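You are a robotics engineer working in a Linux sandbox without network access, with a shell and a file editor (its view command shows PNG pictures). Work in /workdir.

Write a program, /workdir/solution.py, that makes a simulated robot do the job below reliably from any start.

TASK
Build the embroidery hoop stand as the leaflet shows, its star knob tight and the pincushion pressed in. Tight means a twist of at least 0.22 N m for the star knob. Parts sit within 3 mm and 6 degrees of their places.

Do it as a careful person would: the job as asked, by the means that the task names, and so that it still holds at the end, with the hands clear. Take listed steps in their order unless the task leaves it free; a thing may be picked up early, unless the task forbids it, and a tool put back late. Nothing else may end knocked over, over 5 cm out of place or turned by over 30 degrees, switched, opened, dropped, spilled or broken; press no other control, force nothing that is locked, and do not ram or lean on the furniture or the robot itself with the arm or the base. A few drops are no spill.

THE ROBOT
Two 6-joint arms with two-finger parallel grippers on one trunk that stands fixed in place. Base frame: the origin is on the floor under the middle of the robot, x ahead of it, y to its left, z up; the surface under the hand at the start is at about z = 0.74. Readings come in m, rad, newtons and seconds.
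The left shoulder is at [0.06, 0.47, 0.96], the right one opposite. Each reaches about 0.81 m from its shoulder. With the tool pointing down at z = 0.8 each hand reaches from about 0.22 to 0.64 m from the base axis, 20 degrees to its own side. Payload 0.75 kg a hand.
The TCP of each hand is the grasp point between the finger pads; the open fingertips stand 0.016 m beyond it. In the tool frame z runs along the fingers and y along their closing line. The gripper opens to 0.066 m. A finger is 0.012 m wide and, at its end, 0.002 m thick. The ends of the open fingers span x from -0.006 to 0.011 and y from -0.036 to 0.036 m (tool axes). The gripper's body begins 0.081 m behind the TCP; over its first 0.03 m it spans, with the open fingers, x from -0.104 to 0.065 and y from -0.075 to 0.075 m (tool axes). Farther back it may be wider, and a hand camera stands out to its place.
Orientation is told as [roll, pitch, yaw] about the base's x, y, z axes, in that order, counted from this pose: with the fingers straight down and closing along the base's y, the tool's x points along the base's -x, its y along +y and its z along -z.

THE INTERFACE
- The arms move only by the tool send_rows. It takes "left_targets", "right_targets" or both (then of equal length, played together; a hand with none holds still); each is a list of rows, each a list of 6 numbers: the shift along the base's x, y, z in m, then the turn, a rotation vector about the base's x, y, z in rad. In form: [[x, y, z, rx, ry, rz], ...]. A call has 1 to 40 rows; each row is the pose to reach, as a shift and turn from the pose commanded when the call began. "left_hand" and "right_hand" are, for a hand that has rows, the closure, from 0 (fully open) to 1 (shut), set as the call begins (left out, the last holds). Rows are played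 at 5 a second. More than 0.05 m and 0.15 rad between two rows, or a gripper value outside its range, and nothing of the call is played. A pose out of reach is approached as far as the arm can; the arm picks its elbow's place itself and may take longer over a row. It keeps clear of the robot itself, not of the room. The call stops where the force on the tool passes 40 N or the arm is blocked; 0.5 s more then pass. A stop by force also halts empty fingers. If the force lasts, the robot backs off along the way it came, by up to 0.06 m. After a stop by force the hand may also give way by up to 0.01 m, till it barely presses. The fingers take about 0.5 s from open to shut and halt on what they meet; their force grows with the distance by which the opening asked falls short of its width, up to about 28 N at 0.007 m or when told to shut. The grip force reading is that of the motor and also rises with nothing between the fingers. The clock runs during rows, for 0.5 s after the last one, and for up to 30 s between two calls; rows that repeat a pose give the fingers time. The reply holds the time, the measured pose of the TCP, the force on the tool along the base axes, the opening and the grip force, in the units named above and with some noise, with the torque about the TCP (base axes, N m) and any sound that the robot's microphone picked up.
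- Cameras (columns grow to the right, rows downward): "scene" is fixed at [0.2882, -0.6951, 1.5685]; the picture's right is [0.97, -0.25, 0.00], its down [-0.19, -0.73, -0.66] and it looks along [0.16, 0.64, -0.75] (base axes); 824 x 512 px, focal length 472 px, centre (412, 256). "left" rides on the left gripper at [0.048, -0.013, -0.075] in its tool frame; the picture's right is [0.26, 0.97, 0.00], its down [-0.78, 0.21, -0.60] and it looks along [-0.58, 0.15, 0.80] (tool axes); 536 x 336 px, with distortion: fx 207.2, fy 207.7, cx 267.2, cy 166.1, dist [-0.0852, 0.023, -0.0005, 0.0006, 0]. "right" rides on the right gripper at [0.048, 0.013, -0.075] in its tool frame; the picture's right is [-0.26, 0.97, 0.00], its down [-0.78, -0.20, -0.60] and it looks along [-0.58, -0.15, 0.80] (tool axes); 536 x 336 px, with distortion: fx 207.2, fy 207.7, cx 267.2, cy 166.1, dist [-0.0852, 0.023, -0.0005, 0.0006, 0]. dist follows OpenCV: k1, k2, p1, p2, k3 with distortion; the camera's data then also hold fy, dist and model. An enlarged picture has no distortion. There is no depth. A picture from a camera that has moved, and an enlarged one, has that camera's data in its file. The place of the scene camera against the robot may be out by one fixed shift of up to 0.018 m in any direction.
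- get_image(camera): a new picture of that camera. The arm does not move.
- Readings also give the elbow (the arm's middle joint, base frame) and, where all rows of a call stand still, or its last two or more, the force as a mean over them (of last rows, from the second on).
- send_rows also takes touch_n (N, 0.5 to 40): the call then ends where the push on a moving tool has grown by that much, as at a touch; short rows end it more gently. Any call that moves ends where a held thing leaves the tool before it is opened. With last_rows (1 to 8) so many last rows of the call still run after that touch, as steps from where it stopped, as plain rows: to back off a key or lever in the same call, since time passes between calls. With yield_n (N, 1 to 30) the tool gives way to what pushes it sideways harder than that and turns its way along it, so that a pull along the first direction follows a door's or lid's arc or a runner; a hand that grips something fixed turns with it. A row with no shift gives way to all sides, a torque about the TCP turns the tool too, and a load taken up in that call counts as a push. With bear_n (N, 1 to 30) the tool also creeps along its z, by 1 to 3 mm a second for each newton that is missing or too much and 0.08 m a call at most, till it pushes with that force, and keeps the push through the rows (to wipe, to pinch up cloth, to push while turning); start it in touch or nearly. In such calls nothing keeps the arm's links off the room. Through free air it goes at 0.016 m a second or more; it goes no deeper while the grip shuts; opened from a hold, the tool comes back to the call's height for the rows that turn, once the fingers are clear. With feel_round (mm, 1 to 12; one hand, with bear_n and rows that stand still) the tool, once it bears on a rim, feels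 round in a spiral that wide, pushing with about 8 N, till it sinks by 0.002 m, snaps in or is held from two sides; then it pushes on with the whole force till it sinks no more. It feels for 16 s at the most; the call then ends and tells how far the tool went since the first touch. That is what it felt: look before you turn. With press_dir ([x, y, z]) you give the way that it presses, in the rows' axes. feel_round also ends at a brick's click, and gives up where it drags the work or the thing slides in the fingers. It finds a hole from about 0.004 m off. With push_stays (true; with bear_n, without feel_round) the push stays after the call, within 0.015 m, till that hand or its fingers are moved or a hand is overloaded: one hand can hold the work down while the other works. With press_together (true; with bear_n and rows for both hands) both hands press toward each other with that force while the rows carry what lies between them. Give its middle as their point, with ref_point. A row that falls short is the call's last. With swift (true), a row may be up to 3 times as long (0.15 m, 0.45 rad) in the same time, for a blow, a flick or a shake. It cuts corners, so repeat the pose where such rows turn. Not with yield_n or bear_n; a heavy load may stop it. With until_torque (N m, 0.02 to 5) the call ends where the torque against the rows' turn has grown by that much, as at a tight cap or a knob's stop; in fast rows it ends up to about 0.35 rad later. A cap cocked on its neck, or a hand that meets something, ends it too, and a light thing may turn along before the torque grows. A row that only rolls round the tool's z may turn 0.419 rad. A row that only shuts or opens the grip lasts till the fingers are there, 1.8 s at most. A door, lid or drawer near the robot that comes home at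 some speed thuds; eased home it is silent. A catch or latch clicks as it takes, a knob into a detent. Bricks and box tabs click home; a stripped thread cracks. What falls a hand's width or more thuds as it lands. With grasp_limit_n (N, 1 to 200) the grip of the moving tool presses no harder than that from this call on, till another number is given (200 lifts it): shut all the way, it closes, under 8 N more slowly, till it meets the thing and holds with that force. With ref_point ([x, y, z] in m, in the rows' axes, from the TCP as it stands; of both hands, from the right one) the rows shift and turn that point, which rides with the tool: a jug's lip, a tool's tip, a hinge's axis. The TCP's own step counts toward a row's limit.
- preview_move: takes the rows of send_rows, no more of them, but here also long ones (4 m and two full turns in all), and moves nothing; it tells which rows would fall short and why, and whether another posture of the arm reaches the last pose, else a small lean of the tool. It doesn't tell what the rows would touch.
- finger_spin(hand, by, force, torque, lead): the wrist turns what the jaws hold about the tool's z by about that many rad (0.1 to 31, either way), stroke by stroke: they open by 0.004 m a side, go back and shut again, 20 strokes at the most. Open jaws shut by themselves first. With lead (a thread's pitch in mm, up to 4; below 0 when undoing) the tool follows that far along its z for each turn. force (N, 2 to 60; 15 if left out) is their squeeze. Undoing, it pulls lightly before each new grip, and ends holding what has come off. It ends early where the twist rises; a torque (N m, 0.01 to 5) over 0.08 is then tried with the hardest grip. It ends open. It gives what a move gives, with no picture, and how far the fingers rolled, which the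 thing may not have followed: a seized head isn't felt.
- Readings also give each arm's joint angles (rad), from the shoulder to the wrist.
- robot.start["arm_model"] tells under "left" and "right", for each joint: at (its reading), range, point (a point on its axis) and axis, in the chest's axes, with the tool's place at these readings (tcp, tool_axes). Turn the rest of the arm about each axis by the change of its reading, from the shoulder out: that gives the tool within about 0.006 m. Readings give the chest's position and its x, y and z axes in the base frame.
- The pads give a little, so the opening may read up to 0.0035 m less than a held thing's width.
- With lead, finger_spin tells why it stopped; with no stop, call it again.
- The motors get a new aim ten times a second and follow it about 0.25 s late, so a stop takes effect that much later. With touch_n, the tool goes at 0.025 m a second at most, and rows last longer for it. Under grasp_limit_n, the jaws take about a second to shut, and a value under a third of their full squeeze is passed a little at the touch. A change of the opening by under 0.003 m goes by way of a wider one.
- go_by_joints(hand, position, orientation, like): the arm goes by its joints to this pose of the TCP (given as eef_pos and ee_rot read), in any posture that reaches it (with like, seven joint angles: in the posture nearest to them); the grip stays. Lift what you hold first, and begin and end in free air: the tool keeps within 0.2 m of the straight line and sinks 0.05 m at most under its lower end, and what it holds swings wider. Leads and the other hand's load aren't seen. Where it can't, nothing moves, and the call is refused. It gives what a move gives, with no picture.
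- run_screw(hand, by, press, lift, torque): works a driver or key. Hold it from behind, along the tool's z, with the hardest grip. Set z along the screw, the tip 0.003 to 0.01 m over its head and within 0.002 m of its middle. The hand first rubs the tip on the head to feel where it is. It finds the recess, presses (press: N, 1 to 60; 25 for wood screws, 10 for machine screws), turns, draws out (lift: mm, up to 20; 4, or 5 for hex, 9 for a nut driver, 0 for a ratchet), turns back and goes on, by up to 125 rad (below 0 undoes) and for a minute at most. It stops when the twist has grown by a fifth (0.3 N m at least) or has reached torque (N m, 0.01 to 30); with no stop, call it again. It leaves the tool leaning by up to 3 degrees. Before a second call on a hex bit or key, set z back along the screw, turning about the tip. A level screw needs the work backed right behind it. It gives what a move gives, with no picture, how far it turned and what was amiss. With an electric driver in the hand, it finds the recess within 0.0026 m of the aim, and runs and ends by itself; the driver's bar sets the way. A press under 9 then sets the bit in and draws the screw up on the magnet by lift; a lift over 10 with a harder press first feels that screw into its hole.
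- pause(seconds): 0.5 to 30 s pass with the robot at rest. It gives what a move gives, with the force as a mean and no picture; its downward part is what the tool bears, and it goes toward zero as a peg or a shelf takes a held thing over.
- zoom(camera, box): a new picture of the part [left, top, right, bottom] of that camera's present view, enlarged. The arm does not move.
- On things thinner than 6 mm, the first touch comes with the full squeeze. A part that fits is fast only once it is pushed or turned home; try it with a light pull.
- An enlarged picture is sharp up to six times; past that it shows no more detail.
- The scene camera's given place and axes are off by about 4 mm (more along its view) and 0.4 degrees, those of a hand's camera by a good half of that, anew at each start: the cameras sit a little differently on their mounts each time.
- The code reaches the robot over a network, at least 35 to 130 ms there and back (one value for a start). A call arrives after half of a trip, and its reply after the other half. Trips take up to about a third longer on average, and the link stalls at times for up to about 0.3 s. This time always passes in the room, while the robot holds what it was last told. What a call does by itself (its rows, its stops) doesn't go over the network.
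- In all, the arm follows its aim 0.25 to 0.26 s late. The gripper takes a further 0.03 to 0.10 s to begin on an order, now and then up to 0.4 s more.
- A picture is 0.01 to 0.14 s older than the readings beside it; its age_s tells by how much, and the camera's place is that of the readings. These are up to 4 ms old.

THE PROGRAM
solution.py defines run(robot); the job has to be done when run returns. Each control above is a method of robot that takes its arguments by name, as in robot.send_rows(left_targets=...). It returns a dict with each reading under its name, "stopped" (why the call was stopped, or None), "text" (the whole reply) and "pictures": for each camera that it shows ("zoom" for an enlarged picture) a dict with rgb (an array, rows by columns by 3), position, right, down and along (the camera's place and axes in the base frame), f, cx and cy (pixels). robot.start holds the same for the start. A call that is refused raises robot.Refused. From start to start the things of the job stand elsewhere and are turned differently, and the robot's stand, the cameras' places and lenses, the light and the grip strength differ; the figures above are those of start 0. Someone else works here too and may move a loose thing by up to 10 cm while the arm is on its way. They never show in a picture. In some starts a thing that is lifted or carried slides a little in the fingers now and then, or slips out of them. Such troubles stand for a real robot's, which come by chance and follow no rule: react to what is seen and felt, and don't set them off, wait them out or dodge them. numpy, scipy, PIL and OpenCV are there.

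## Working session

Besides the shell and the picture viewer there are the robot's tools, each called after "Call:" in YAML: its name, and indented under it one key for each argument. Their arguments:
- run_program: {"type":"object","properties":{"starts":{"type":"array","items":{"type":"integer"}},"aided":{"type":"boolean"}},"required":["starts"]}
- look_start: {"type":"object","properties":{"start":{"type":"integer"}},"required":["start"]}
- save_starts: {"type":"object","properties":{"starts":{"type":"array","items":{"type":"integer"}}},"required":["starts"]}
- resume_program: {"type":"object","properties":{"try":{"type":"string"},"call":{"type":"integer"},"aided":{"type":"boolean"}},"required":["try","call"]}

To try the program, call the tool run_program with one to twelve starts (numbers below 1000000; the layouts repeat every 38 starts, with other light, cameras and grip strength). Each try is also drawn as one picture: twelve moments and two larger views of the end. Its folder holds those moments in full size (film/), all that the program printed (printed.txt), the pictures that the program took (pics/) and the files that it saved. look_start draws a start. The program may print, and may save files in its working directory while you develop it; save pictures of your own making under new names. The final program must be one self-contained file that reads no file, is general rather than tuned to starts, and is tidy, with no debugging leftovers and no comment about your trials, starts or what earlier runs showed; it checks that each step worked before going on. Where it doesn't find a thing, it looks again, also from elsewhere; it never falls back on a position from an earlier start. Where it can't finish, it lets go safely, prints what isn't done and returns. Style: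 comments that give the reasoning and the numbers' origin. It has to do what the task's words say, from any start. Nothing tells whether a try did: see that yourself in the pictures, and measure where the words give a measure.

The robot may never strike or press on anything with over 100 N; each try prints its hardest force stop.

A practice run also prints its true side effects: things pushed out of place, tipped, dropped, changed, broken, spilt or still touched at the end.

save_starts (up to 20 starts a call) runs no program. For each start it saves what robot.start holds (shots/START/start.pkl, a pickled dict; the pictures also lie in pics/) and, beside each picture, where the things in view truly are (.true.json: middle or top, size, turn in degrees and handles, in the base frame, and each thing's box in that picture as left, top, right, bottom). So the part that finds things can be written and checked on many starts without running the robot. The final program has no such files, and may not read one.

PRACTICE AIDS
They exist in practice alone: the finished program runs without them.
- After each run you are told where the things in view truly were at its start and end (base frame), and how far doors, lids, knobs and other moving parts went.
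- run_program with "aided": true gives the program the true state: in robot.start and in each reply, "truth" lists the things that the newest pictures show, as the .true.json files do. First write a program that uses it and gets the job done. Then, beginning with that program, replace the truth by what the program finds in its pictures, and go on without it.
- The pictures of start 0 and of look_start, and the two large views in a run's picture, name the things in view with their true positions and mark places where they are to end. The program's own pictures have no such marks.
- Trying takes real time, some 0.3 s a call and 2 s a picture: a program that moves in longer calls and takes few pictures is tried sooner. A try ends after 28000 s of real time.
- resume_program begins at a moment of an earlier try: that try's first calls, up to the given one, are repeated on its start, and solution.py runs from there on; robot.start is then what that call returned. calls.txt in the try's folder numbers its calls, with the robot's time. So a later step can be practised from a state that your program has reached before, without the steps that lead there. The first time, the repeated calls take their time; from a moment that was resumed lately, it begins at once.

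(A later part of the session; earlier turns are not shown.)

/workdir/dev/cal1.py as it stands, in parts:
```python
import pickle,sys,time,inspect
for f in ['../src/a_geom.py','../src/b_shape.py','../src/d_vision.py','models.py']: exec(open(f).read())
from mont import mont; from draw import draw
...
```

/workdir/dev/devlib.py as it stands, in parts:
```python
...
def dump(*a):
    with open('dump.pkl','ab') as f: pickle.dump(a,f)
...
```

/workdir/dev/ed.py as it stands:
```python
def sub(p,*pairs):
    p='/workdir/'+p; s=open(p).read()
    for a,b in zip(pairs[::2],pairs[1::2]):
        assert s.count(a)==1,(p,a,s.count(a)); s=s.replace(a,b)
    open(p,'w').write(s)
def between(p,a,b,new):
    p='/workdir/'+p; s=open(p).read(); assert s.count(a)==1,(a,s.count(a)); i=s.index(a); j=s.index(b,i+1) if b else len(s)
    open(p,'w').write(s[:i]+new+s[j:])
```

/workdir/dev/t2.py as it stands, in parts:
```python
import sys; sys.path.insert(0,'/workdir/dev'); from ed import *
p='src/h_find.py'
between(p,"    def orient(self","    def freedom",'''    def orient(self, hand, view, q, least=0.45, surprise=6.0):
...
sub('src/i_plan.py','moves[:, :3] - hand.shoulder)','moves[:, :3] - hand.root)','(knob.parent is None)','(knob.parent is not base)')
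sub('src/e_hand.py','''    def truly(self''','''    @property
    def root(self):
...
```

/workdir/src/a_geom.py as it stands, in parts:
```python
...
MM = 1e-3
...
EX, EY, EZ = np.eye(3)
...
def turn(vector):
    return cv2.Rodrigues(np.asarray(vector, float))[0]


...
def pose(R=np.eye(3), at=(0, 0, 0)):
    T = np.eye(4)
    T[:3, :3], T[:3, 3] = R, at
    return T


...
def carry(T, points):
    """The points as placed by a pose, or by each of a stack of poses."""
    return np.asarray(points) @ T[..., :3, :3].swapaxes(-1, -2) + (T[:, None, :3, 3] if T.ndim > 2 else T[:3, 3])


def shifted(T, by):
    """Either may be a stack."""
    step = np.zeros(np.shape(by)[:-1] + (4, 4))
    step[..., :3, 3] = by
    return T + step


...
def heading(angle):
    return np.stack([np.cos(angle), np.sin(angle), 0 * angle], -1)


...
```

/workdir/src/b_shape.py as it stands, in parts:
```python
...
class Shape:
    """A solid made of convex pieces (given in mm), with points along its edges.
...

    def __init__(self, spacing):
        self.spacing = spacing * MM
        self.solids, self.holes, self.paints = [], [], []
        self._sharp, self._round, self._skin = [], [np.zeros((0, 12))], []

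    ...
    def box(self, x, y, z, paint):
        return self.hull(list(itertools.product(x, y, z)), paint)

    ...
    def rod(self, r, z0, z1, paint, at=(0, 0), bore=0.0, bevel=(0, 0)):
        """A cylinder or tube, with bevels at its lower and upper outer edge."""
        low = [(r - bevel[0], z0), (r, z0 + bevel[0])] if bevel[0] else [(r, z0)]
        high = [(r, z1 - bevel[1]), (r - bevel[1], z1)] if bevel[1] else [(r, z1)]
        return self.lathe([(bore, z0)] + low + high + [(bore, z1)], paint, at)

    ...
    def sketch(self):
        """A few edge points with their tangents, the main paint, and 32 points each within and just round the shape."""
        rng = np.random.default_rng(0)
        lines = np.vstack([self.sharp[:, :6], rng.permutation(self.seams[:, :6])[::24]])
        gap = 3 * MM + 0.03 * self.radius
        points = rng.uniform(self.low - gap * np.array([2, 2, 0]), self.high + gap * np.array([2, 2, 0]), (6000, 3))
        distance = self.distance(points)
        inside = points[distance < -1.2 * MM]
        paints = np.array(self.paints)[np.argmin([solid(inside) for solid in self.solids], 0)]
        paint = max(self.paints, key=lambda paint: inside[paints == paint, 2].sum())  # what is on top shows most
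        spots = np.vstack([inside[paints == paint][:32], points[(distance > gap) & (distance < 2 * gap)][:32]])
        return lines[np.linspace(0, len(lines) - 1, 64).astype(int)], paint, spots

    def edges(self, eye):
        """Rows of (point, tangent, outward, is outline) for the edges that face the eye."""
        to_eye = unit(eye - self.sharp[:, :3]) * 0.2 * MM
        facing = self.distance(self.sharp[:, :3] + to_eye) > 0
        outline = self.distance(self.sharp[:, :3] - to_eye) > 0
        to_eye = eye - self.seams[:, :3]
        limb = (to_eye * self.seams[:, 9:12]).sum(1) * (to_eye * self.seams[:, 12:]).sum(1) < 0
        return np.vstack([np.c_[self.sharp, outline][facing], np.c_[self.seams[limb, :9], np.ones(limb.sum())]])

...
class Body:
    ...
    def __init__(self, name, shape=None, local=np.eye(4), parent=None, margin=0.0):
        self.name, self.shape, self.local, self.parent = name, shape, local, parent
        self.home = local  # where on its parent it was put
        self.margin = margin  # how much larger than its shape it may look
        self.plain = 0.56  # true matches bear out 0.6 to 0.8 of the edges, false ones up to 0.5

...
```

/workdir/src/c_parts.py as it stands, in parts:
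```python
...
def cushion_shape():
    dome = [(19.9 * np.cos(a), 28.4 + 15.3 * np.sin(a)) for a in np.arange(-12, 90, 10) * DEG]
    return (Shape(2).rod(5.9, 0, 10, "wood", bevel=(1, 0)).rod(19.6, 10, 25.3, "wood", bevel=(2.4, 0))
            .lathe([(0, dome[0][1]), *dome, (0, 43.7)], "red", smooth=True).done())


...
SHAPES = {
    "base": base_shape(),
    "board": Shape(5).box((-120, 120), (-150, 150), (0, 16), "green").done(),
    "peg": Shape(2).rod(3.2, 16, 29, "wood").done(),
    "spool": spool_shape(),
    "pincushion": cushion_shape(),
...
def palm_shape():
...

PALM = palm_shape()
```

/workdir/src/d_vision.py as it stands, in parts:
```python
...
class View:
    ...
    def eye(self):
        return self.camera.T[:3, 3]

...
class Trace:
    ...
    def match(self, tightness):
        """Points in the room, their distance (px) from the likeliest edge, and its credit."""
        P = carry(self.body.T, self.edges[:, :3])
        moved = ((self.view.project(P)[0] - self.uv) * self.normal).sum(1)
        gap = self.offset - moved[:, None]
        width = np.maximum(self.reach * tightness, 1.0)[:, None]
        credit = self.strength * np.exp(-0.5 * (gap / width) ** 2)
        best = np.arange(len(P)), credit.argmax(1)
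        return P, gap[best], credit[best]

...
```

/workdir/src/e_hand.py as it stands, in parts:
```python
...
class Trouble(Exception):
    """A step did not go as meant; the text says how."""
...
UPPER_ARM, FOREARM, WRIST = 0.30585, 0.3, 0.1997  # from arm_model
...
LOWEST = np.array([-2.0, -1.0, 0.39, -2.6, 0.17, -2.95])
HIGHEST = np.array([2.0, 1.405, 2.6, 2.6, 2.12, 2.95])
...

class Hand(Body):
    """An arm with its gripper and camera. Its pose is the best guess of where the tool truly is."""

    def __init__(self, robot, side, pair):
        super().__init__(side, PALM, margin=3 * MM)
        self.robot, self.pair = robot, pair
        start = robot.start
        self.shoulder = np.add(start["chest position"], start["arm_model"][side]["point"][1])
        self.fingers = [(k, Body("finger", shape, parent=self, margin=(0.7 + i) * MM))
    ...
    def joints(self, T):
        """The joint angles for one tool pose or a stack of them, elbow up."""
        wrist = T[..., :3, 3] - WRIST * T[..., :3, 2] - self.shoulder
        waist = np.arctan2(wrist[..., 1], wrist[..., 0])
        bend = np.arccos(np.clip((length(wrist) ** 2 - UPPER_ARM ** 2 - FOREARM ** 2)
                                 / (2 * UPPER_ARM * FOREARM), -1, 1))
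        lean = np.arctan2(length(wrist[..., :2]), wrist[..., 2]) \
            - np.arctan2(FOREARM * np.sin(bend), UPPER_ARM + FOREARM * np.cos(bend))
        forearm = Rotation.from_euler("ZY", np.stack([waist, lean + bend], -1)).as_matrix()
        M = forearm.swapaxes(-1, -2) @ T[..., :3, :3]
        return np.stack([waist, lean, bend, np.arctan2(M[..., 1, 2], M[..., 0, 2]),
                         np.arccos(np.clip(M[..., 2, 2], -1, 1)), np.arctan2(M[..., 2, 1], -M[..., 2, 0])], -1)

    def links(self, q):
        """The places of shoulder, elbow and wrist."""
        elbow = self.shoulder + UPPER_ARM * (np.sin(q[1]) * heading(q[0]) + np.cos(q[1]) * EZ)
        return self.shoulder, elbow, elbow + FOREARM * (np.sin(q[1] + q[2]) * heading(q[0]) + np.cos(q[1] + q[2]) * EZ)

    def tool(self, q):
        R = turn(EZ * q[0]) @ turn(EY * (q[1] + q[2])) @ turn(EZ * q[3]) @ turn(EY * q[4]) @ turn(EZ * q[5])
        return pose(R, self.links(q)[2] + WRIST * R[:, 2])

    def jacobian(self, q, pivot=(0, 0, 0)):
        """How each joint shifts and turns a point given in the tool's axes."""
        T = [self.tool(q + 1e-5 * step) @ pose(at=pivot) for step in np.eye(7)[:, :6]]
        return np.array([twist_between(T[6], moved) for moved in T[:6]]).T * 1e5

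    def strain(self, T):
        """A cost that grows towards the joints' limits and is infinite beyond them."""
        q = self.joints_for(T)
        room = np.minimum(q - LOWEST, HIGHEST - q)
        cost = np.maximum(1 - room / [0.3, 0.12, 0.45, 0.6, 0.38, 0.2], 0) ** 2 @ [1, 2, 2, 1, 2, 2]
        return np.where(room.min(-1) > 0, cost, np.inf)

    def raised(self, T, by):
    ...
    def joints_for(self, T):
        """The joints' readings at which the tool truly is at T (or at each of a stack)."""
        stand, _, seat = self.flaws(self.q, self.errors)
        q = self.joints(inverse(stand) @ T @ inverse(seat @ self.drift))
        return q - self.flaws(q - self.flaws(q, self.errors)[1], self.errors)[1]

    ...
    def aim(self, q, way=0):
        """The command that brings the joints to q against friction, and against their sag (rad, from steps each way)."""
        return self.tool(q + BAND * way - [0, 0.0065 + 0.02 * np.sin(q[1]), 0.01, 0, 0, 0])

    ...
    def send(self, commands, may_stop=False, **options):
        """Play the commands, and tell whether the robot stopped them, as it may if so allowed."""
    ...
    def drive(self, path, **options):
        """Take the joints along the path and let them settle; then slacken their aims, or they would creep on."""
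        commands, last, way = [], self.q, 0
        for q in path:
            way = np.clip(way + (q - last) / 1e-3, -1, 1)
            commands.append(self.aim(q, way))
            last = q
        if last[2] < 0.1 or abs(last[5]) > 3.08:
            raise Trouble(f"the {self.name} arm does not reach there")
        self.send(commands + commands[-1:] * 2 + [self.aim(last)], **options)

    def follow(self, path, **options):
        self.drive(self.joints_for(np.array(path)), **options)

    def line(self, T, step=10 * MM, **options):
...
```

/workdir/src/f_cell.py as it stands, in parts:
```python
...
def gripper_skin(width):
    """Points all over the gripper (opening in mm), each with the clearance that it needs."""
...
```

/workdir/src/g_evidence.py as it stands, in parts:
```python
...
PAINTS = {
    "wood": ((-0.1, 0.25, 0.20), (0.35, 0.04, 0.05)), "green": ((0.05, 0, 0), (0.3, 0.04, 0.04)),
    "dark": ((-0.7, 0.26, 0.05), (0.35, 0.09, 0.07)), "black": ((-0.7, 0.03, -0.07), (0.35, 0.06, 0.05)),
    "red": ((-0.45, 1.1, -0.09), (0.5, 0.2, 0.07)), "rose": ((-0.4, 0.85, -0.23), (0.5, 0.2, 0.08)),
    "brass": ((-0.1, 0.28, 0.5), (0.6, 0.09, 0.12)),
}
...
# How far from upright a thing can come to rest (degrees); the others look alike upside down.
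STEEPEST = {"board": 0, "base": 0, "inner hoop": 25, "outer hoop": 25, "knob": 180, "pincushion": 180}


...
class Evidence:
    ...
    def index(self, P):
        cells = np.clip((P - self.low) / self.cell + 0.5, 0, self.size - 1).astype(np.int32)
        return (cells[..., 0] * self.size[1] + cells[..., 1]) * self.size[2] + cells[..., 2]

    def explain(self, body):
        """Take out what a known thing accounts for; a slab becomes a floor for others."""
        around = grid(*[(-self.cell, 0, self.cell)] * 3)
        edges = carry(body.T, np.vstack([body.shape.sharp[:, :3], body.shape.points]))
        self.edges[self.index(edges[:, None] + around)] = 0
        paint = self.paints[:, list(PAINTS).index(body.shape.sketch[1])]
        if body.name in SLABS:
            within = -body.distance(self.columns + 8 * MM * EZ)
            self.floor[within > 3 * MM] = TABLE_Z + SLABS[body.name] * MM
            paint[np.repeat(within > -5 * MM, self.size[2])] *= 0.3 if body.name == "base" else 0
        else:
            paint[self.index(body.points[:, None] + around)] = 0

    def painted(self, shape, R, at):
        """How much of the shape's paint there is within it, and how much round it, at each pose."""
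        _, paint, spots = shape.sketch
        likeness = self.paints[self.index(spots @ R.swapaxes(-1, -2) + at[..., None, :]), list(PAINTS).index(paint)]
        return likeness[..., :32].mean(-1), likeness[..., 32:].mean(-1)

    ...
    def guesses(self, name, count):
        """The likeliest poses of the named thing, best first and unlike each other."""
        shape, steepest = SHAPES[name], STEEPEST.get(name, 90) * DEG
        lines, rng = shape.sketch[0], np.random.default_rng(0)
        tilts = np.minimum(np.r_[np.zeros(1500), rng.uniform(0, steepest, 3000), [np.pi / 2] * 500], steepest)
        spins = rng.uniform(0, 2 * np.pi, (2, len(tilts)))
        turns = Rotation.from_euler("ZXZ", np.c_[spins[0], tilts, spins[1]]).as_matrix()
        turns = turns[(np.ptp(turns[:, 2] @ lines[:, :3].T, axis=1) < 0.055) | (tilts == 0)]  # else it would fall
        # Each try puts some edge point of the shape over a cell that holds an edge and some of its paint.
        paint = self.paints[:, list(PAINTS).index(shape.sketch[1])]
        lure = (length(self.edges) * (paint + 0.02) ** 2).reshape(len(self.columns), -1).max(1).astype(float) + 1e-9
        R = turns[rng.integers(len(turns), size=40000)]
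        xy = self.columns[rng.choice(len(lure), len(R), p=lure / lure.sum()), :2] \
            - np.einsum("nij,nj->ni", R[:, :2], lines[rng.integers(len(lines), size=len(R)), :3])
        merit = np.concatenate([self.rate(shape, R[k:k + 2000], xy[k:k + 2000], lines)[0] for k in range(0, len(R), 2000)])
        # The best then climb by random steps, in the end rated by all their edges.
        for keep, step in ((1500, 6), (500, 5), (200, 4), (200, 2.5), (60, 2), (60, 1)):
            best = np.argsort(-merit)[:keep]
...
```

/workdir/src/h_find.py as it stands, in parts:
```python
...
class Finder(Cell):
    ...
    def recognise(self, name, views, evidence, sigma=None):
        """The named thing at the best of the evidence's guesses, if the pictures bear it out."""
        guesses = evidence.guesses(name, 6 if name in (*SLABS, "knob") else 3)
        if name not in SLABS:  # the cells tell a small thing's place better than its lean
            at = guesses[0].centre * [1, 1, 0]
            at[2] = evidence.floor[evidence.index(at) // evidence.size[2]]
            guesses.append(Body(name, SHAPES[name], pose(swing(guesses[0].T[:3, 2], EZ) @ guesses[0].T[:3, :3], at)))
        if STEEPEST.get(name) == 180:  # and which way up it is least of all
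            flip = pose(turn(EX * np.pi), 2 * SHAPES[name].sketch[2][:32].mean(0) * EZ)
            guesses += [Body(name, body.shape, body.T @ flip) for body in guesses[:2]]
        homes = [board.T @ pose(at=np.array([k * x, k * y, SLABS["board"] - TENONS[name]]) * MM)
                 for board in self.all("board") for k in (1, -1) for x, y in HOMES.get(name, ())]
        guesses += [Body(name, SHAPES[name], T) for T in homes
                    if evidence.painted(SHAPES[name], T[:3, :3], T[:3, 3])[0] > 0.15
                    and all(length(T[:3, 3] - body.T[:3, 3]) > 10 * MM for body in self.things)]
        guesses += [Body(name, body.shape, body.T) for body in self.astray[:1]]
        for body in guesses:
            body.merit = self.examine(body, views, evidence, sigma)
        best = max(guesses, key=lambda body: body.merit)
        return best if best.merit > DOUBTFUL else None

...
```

View /workdir/pics/a.png

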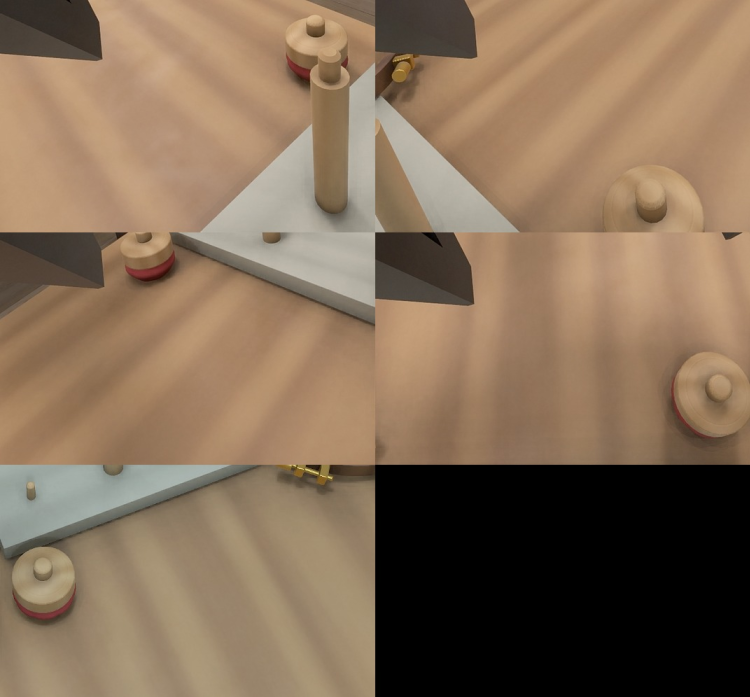

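```bash
cd /workdir; python -c "
import cv2,numpy as np
a=[cv2.imread(f) for f in ('runs/021_start14/v066.jpg','runs/021_start7/v047.jpg')]; b=[cv2.imread(f) for f in ('runs/021_start14/v063.jpg','runs/021_start7/v058.jpg')]
cv2.imwrite('pics/a.png',np.hstack([np.vstack(a),np.vstack(b)]))"; sed -n '/^class Fit/,$p' src/d_vision.py
```

```text
class Fit:
    """Moves the free bodies until the seen bodies' edges lie on those in the pictures.

    free maps each body that may move (a part, a hand, a camera) to the spread of
    its pose, in its parent's axes; reaches are the search widths (mm), coarse to
    fine. Afterwards support() tells how well each body was borne out.
    """

    def __init__(self, views, seen, free, blockers=(), reaches=(5, 2.5, 1.2, 0.6), priors=None):
        self.free = free
        self.priors = {body: body.local for body in free} | (priors or {})
        self.slot = {body: list(range(6 * i, 6 * i + 6)) for i, body in enumerate(free)}
        for i, reach in enumerate(reaches):
            if i == 0 or i == len(reaches) - 2:
                traces = [Trace(view, body, blockers) for view in views for body in seen]
                self.traces = [trace for trace in traces if len(trace.edges) > 3]
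            for trace in self.traces:
                trace.look(reach * MM)
            for tightness in (0.7, 0.45, 0.3) if free else ():
                self._step(tightness)

    def _step(self, tightness):
        stiffness = 1 / np.concatenate(list(self.free.values())) ** 2
        self.information = np.diag(stiffness)
        drive = stiffness * np.concatenate([twist_between(b.local, self.priors[b]) for b in self.free])
        for trace in self.traces:
            P, gap, credit = trace.match(tightness)
            pull = trace.pull(P)
            columns, J = [], [np.zeros((len(P), 0))]
            seen, seeing = trace.body.chain(), trace.view.camera.chain()
            for body in self.free:
                sign = (body in seen) - (body in seeing)
                if sign:
                    axes = sign * (body.parent.T[:3, :3] if body.parent else np.eye(3))
                    columns += self.slot[body]
                    J += [pull @ axes, np.cross(P - body.T[:3, 3], pull) @ axes]
            J = np.hstack(J)
            # An edge is good to 0.4 px and a model to 0.1 mm, and neighbours err alike,
            # so about six points count as one measurement.
            variance = 6 * (0.4 ** 2 + (0.1 * MM * trace.scale) ** 2 + (0.15 * trace.reach * tightness) ** 2)
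            weight = trace.share * credit / variance
            self.information[np.ix_(columns, columns)] += J.T @ (J * weight[:, None])
            drive[columns] += J.T @ (gap * weight)
        step = np.linalg.solve(self.information, drive)
        for body in self.free:
            body.local = nudged(body.local, step[self.slot[body]])

    def support(self, *bodies, view=None):
        """(share of the bodies' visible edges that was found, how many points are visible)."""
        found = total = 0.0
        for trace in self.traces:
            if trace.body in bodies and view in (None, trace.view):
                found += trace.share @ trace.match(0.6)[2]
                total += trace.share.sum()
        return found / max(total, 1.0), total

    def covariance(self, body):
        return np.linalg.inv(self.information)[np.ix_(self.slot[body], self.slot[body])]


def search(views, seen, body, sigma, blockers=(), blurs=(3, 3, 1.5, 1.5, 0.8)):
    """Move one body to where the seen edges agree best with the pictures.

    Fit only finds the nearest agreement; this tries poses all over the spread
    sigma and breeds the best of them, looking ever more sharply (blurs, mm).
    """
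    axes = body.parent.T[:3, :3] if body.parent else np.eye(3)
    groups = []
    for view, other in itertools.product(views, seen):
        sign = (body in other.chain()) - (body in view.camera.chain())
        trace = Trace(view, other, blockers) if sign else None
        if trace and len(trace.edges) > 3:
            every = len(trace.edges) // 120 + 1
            P = carry(other.T, trace.edges[::every, :3])
            motions = [np.broadcast_to(a, P.shape) for a in axes.T] + [np.cross(a, P - body.T[:3, 3]) for a in axes.T]
            uv = trace.uv[::every]
            J = np.array([(view.project(P + sign * 1e-5 * m)[0] - uv).ravel() * 1e5 for m in motions])
            groups.append((view, uv, J, trace.normal[::every], trace.share[::every] * every, np.median(trace.scale)))
    if not groups:
        return
    total = sum(group[4].sum() for group in groups)
    rng = np.random.default_rng(0)
    tries = rng.normal(size=(2500, 6)) * rng.uniform(0, 1.3, (2500, 1))
    for blur in blurs:
        merit = sum(view.agreement(uv + (tries * sigma @ J).reshape(len(tries), -1, 2), normal, blur * MM * scale)
                    @ share for view, uv, J, normal, share, scale in groups) / total
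        best = tries[np.argsort(0.003 * (tries ** 2).sum(1) - merit)[:40]]
        a, b, c = rng.integers(len(best), size=(3, 800))
        size = rng.uniform(0, 0.6, (800, 1))
        tries = np.vstack([best, best[a] + size * (best[b] - best[c] + 0.15 * blur * rng.normal(size=(800, 6)))])
    body.local = nudged(body.local, best[0] * sigma)
```

View /workdir/pics/a.png

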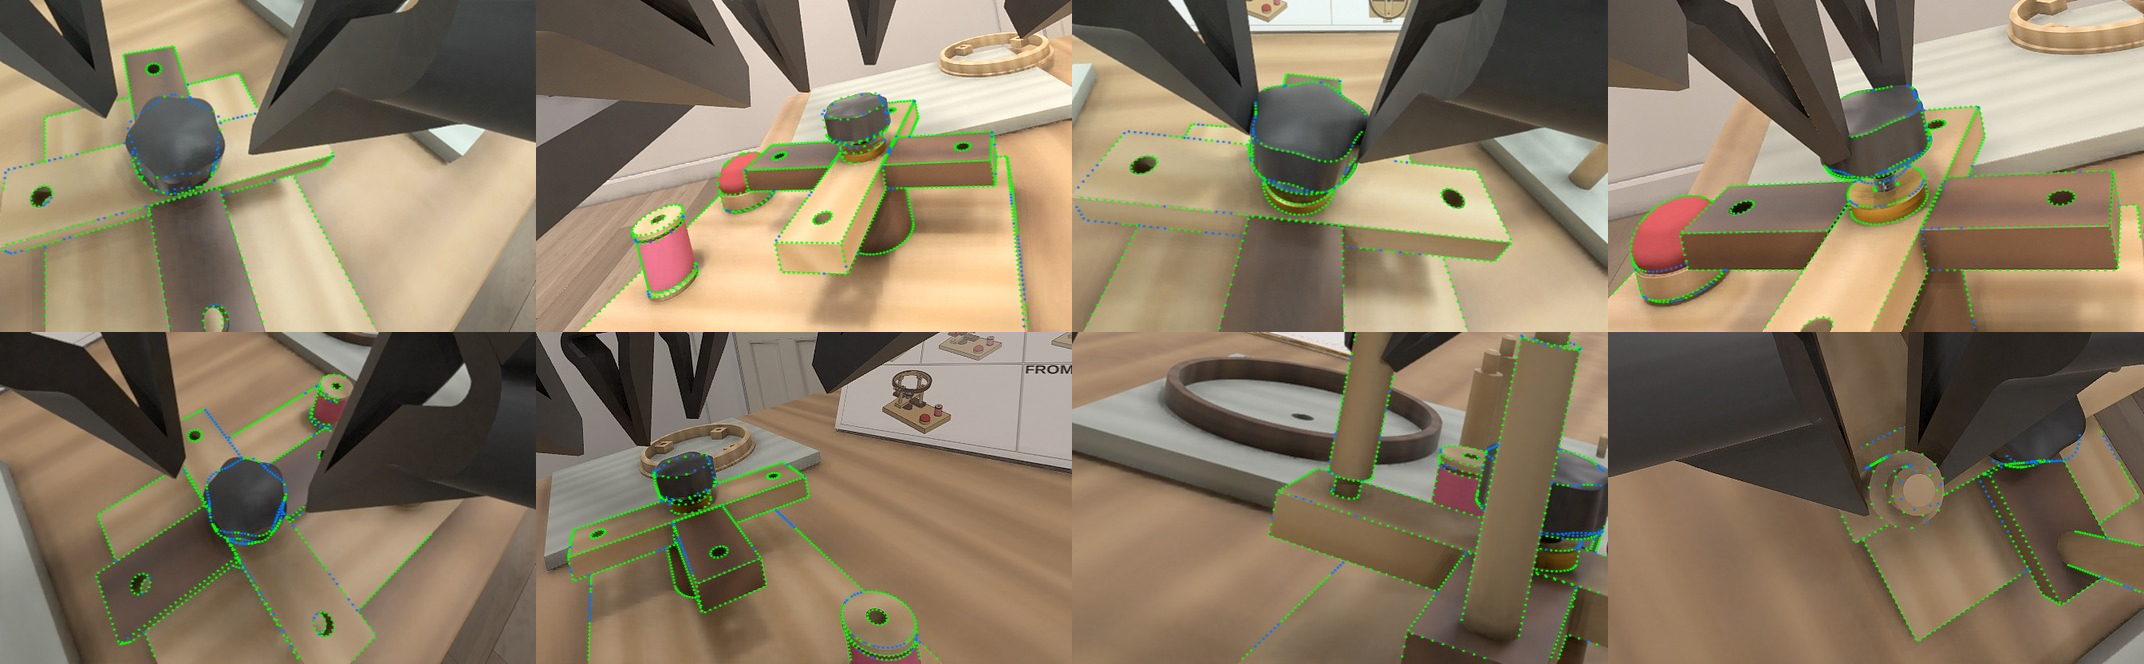

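```bash
cd /workdir/dev; cat ../src/a_geom.py | sed -n '1,94p'; cat ed.py; sed -n '/^class View/,/^class Trace/p' ../src/d_vision.py
```

```text
import collections
import contextlib
import functools
import itertools

import cv2
import numpy as np
from scipy.spatial import ConvexHull
from scipy.spatial.transform import Rotation

MM = 1e-3
DEG = np.pi / 180
TABLE_Z = 0.74  # given with the robot
EX, EY, EZ = np.eye(3)


# ---------------------------------------------------------------- poses

def turn(vector):
    return cv2.Rodrigues(np.asarray(vector, float))[0]


def turn_of(R):
    return Rotation.from_matrix(R).as_rotvec()


def pose(R=np.eye(3), at=(0, 0, 0)):
    T = np.eye(4)
    T[:3, :3], T[:3, 3] = R, at
    return T


def upright(at, yaw=0.0):
    return pose(turn(EZ * yaw), at)


def inverse(T):
    return pose(T[:3, :3].T, -T[:3, :3].T @ T[:3, 3])


def carry(T, points):
    """The points as placed by a pose, or by each of a stack of poses."""
    return np.asarray(points) @ T[..., :3, :3].swapaxes(-1, -2) + (T[:, None, :3, 3] if T.ndim > 2 else T[:3, 3])


def shifted(T, by):
    """Either may be a stack."""
    step = np.zeros(np.shape(by)[:-1] + (4, 4))
    step[..., :3, 3] = by
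    return T + step


def nudged(T, twist):
    """T shifted by twist[:3] and turned about its own origin by twist[3:]."""
    return pose(turn(twist[3:]) @ T[:3, :3], T[:3, 3] + twist[:3])


def twist_between(A, B):
    """The twist with nudged(A, twist) == B."""
    return np.r_[B[:3, 3] - A[:3, 3], turn_of(B[:3, :3] @ A[:3, :3].T)]


def length(v):
    return np.linalg.norm(v, axis=-1)


def unit(v):
    return v / np.maximum(length(v), 1e-12)[..., None]


def swing(a, b):
    """The smallest rotation that takes the direction a to the direction b."""
    axis = np.cross(a, b)
    if length(axis) < 1e-9:
        axis = np.cross(a, np.eye(3)[np.argmin(np.abs(a))]) * 1e-9
    return turn(unit(axis) * np.arctan2(length(axis), a @ b))


def tilt_of(T):
    return np.arccos(np.clip(T[2, 2], -1, 1))


def yaw_of(T):
    return np.arctan2(T[1, 0], T[0, 0])


def heading(angle):
    return np.stack([np.cos(angle), np.sin(angle), 0 * angle], -1)


def grid(*axes):
    return np.stack(np.meshgrid(*axes, indexing="ij"), -1).reshape(-1, len(axes))


def sub(p,*pairs):
    p='/workdir/'+p; s=open(p).read()
    for a,b in zip(pairs[::2],pairs[1::2]):
        assert s.count(a)==1,(p,a,s.count(a)); s=s.replace(a,b)
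    open(p,'w').write(s)
def between(p,a,b,new):
    p='/workdir/'+p; s=open(p).read(); assert s.count(a)==1,(a,s.count(a)); i=s.index(a); j=s.index(b,i+1) if b else len(s)
    open(p,'w').write(s[:i]+new+s[j:])
class View:
    """An enlarged (so undistorted) picture and the camera body that took it."""

    # Log brightness and two log colour ratios. The ratios count more, as shadows
    # and wood grain hardly change them.
    CHANNELS = np.array([[1 / 3, 1 / 3, 1 / 3], [1.3, -1.3, 0], [0, 1.0, -1.0]], np.float32)

    def __init__(self, picture, camera):
        self.rgb, self.camera = picture["rgb"], camera
        self.f, self.c = picture["f"], np.array([picture["cx"], picture["cy"]])
        self.size = np.array(self.rgb.shape[1::-1])
        self.image = cv2.transform(np.log(self.rgb.astype(np.float32) + 30), self.CHANNELS)
        self.covered = np.zeros(self.rgb.shape[:2], np.uint8)  # where the robot is in the way
        self._slopes, self._fields = {}, []

    def slopes(self, level):
        """The picture's gradient across and down, at 1 / 2**level of its size."""
        if level not in self._slopes:
            w, h = self.size >> level
            image = cv2.resize(self.image[:h << level, :w << level], (w, h), interpolation=cv2.INTER_AREA)
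            image = cv2.GaussianBlur(image, (0, 0), 0.6 if level else 0.9)
            self._slopes[level] = [cv2.Sobel(image, -1, dx, 1 - dx, scale=1 / 8) for dx in (1, 0)]
        return self._slopes[level]

    def field(self, level):
        """Edge directions (as doubled angles), smeared over about 2**level pixels."""
        if not self._fields:
            gx, gy = self.slopes(0)
            power = (gx * gx + gy * gy).sum(2, keepdims=True)
            doubled = np.dstack([(gx * gx - gy * gy).sum(2), 2 * (gx * gy).sum(2)])
            self._fields.append(doubled * power / (power ** 2 + FAINT ** 4))
            self._fields[0][self.covered > 0] = 0
        while len(self._fields) <= level:
            w, h = self.size >> len(self._fields)
            blurred = cv2.GaussianBlur(self._fields[-1], (0, 0), 1.4)[:2 * h, :2 * w]
            self._fields.append(1.6 * cv2.resize(blurred, (w, h), interpolation=cv2.INTER_AREA))
        return self._fields[level]

    def agreement(self, uv, normal, blur):
        """How well edges with these normals agree with the picture within blur pixels of uv."""
        level = int(np.clip(np.log2(blur) + 0.5, 0, 5))
        found = sample(self.field(level), uv / 2 ** level)
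        nx, ny = normal[..., 0], normal[..., 1]
        return np.clip(found[..., 0] * (nx * nx - ny * ny) + found[..., 1] * 2 * nx * ny, -0.3, 1)

    @property
    def eye(self):
        return self.camera.T[:3, 3]

    def project(self, P):
        Q = carry(inverse(self.camera.T), P)
        depth = np.maximum(Q[..., 2], 1 * MM)
        return self.c + self.f * Q[..., :2] / depth[..., None], depth

    def holds(self, uv):
        inside = np.clip(uv, 3, self.size - 3)
        return (uv == inside).all(-1) & (self.covered[inside[..., 1].astype(int), inside[..., 0].astype(int)] == 0)

    def cover(self, points):
        """Disregard the part of the picture that the points span."""
        uv, depth = self.project(points)
        uv = uv[depth > 5 * MM].clip(-1e4, 1e4).astype(np.int32)
        if len(uv) > 2:
            outline = cv2.convexHull(uv)
            cv2.fillConvexPoly(self.covered, outline, 1)
            cv2.polylines(self.covered, [outline], True, 1, 14)


def hidden_from(eye, P, blockers):
    hidden = np.zeros(len(P), bool)
    sights = unit(P - eye)
    for body in blockers:
        back = inverse(body.T)
        to_body = body.centre - eye
        near = to_body @ to_body - (sights @ to_body) ** 2 < (body.shape.radius + body.margin) ** 2
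        live = np.flatnonzero(near & ~hidden)
        if len(live):
            hidden[live] = body.shape.hides(carry(back, P[live]), carry(back, eye), body.margin)
    return hidden


class Trace:
```

```bash
cd /workdir/dev; cp -r ../src /workdir/dev/src_021; python - <<'E'
from ed import *
sub('src/d_vision.py',
'''        self._slopes, self._fields = {}, []

    def slopes(self, level):
        """The picture's gradient across and down, at 1 / 2**level of its size."""
        if level not in self._slopes:
            w, h = self.size >> level
            image = cv2.resize(self.image[:h << level, :w << level], (w, h), interpolation=cv2.INTER_AREA)
            image = cv2.GaussianBlur(image, (0, 0), 0.6 if level else 0.9)
            self._slopes[level] = [cv2.Sobel(image, -1, dx, 1 - dx, scale=1 / 8) for dx in (1, 0)]
        return self._slopes[level]
''','''        self._fields = []

    @functools.lru_cache(16)
    def slopes(self, level):
        """The picture's gradient across and down, at 1 / 2**level of its size."""
        w, h = self.size >> level
        image = cv2.resize(self.image[:h << level, :w << level], (w, h), interpolation=cv2.INTER_AREA)
        image = cv2.GaussianBlur(image, (0, 0), 0.6 if level else 0.9)
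        return [cv2.Sobel(image, -1, dx, 1 - dx, scale=1 / 8) for dx in (1, 0)]
''',
'''        width = np.maximum(self.reach * tightness, 1.0)[:, None]''',
'''        width = np.maximum(self.reach * tightness, 1 + self.body.shape.rough * self.scale)[:, None]''')
between('src/b_shape.py','''        """A few edge points with their tangents, the main paint''','    def edges(self, eye)',
'''        """A few edge points with their tangents; and, for upright and overturned, the paint
        that shows most, with 32 points within that and 32 just round the shape."""
        rng = np.random.default_rng(0)
        lines = np.vstack([self.sharp[:, :6], rng.permutation(self.seams[:, :6])[::24]])
        gap = 3 * MM + 0.03 * self.radius
        points = rng.uniform(self.low - gap * np.array([2, 2, 0]), self.high + gap * np.array([2, 2, 0]), (6000, 3))
        distance = self.distance(points)
        inside, around = points[distance < -1.2 * MM], points[(distance > gap) & (distance < 2 * gap)]
        paints = np.array(self.paints)[np.argmin([solid(inside) for solid in self.solids], 0)]
        uppermost = [max(self.paints, key=lambda paint: height[paints == paint].sum())
                     for height in (inside[:, 2], self.high[2] - inside[:, 2])]
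        spots = np.array([np.vstack([inside[paints == paint][:32], around[:32]]) for paint in uppermost])
        return lines[np.linspace(0, len(lines) - 1, 64).astype(int)], uppermost, spots

''')
sub('src/b_shape.py','    def __init__(self, spacing):\n','    def __init__(self, spacing, rough=0.0):\n        self.rough = rough * MM  # how far its real outline strays\n')
sub('src/c_parts.py','dome = [(19.9 * np.cos(a)','dome = [(20.2 * np.cos(a)','Shape(2).rod(5.9','Shape(2, rough=0.4).rod(5.9',
'PALM = palm_shape()\n','''PALM = palm_shape()
# What the robot keeps its grippers off, as preview_move tells: the beam between the shoulders, and the arms' feet.
TRUNK = (Shape(300).box((-200, 170), (-620, 620), (600, 840), "black")
         .rod(105, 600, 905, "black", at=(60, 470)).rod(105, 600, 905, "black", at=(60, -470)))
''')
sub('src/g_evidence.py',
'list(PAINTS).index(body.shape.sketch[1])','list(PAINTS).index(body.shape.sketch[1][0])',
'list(PAINTS).index(shape.sketch[1])','list(PAINTS).index(shape.sketch[1][0])',
'''        _, paint, spots = shape.sketch
        likeness = self.paints[self.index(spots @ R.swapaxes(-1, -2) + at[..., None, :]), list(PAINTS).index(paint)]
''','''        _, paints, spots = shape.sketch
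        side = (R[..., 2, 2] < -0.4).astype(int)
        paint = np.array([list(PAINTS).index(name) for name in paints])[side, None]
        likeness = self.paints[self.index(spots[side] @ R.swapaxes(-1, -2) + at[..., None, :]), paint]
''',
'''STEEPEST = {"board": 0, "base": 0, "inner hoop": 25, "outer hoop": 25, "knob": 180, "pincushion": 180}''',
'''STEEPEST = {"board": 0, "base": 0, "inner hoop": 25, "outer hoop": 25,
            "knob": 180, "pincushion": 180, "dark arm": 180, "pale arm": 180}''')
sub('src/h_find.py','2 * SHAPES[name].sketch[2][:32].mean(0) * EZ','2 * SHAPES[name].sketch[2][0, :32].mean(0) * EZ')

sub('src/e_hand.py',
'''        """The places of shoulder, elbow and wrist."""
        elbow = self.shoulder + UPPER_ARM * (np.sin(q[1]) * heading(q[0]) + np.cos(q[1]) * EZ)
        return self.shoulder, elbow, elbow + FOREARM * (np.sin(q[1] + q[2]) * heading(q[0]) + np.cos(q[1] + q[2]) * EZ)

    def tool(self, q):
        R = turn(EZ * q[0]) @ turn(EY * (q[1] + q[2])) @ turn(EZ * q[3]) @ turn(EY * q[4]) @ turn(EZ * q[5])
        return pose(R, self.links(q)[2] + WRIST * R[:, 2])
''','''        """The places of shoulder, elbow and wrist."""
        upper, fore = (np.sin(a) * heading(q[..., 0]) + np.cos(a) * EZ for a in (q[..., 1:2], q[..., 1:2] + q[..., 2:3]))
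        return self.shoulder, self.shoulder + UPPER_ARM * upper, self.shoulder + UPPER_ARM * upper + FOREARM * fore

    def tool(self, q):
        """The tool pose for one set of joint angles or a stack of them."""
        T = np.zeros(q.shape[:-1] + (4, 4)) + np.eye(4)
        T[..., :3, :3] = forearm_axes(q[..., 0], q[..., 1] + q[..., 2]) @ Rotation.from_euler("ZYZ", q[..., 3:]).as_matrix()
        return shifted(T, self.links(q)[2] + WRIST * T[..., :3, 2])
''',
'''        forearm = Rotation.from_euler("ZY", np.stack([waist, lean + bend], -1)).as_matrix()
        M = forearm.swapaxes(-1, -2) @ T[..., :3, :3]
''','''        M = forearm_axes(waist, lean + bend).swapaxes(-1, -2) @ T[..., :3, :3]
''',
'''class Hand(Body):''','''def forearm_axes(waist, lean):
    return Rotation.from_euler("ZY", np.stack([waist, lean], -1)).as_matrix()


class Hand(Body):''',
'''        T = [self.tool(q + 1e-5 * step) @ pose(at=pivot) for step in np.eye(7)[:, :6]]''',
'''        T = self.tool(q + 1e-5 * np.eye(7)[:, :6]) @ pose(at=pivot)''',
'''        """A cost that grows towards the joints' limits and is infinite beyond them."""
        q = self.joints_for(T)
        room = np.minimum(q - LOWEST, HIGHEST - q)
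        cost = np.maximum(1 - room / [0.3, 0.12, 0.45, 0.6, 0.38, 0.2], 0) ** 2 @ [1, 2, 2, 1, 2, 2]
        return np.where(room.min(-1) > 0, cost, np.inf)
''','''        """For a stack of tool poses, a cost that grows towards the joints' limits and the trunk, and is infinite beyond."""
        q = self.joints_for(T)
        room = np.c_[np.minimum(q - LOWEST, HIGHEST - q), np.ones(len(q))]
        near = (room.min(1) > 0) & (T[:, 0, 3] - 0.13 * T[:, 0, 2].clip(0) < 0.31)
        if near.any():
            P = carry(self.tool(q[near]), gripper_skin(66)[::4, :3])
            room[near, 6] = TRUNK.distance(P.reshape(-1, 3)).reshape(len(P), -1).min(1) - 14 * MM
        cost = np.maximum(1 - room / [0.3, 0.12, 0.45, 0.6, 0.38, 0.2, 0.015], 0) ** 2 @ [1, 2, 2, 1, 2, 2, 3]
        return np.where(room.min(1) > 0, cost, np.inf)
''',
'''        self.send(commands + commands[-1:] * 2 + [self.aim(last)], **options)
''','''        self.send(commands + commands[-1:] * 2 + [self.aim(last)], **options)
        if np.abs(self.q - last).max() > 0.12:  # far more than friction and load account for
            self.command = None
            raise Trouble(f"the {self.name} arm does not get there")
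''')
E
python - <<'E'
import pickle,numpy as np
np.set_printoptions(precision=3,suppress=True)
for s in (1,7,11,14):
    f=open(f'../runs/021_start{s}/dump.pkl','rb'); D=[]
    try:
        while 1: D.append(pickle.load(f))
    except EOFError: pass
    print(s,np.abs([d[2]-d[3] for d in D if d[0]=='sent' and not d[7]]).max(0))
E
sed -n 1,16p ../src/b_shape.py; OMP_NUM_THREADS=1 python replay.py 021_start1 | cut -c1-400
```

```text
1 [0.008 0.034 0.025 0.011 0.012 0.012]
7 [0.031 0.037 0.034 0.022 0.025 0.024]
11 [0.034 0.046 0.026 0.014 0.019 0.016]
14 [0.03  0.035 0.039 0.017 0.019 0.023]
# ---------------------------------------------------------------- shapes

class Shape:
    """A solid made of convex pieces (given in mm), with points along its edges.

    The distance function tells what hides what and what would touch what; the
    edge points are what is looked for in the pictures.
    """

    def __init__(self, spacing, rough=0.0):
        self.rough = rough * MM  # how far its real outline strays
        self.spacing = spacing * MM
        self.solids, self.holes, self.paints = [], [], []
        self._sharp, self._round, self._skin = [], [np.zeros((0, 12))], []

    def _between(self, a, b):Traceback (most recent call last):
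  File "/workdir/dev/replay.py", line 44, in <module>
    t=time.time(); c=stock(run); print(run,'cpu %.0f mem'%(time.time()-t),mem())
                     ~~~~~^^^^^
  File "/workdir/dev/replay.py", line 38, in stock
    try: c.take_stock()
         ~~~~~~~~~~~~^^
  File "/workdir/src/h_find.py", line 219, in take_stock
    surveys = {hand: self.survey(hand) for hand in self.hands}
                     ~~~~~~~~~~~^^^^^^
  File "/workdir/src/h_find.py", line 49, in survey
    self.retire(hand)
    ~~~~~~~~~~~^^^^^^
  File "/workdir/src/f_cell.py", line 145, in retire
    self.fly(hand, self.route(hand, T))
    ~~~~~~~~^^^^^^^^^^^^^^^^^^^^^^^^^^^
  File "/workdir/src/f_cell.py", line 139, in fly
    hand.follow(route, **options)
    ~~~~~~~~~~~^^^^^^^^^^^^^^^^^^
  File "/workdir/src/e_hand.py", line 261, in follow
    self.drive(self.joints_for(np.array(path)), **options)
    ~~~~~~~~~~^^^^^^^^^^^^^^^^^^^^^^^^^^^^^^^^^^^^^^^^^^^^
  File "/workdir/src/e_hand.py", line 258, in drive
    raise Trouble(f"the {self.name} arm does not get there")
common.Trouble: the right arm does not get there
```

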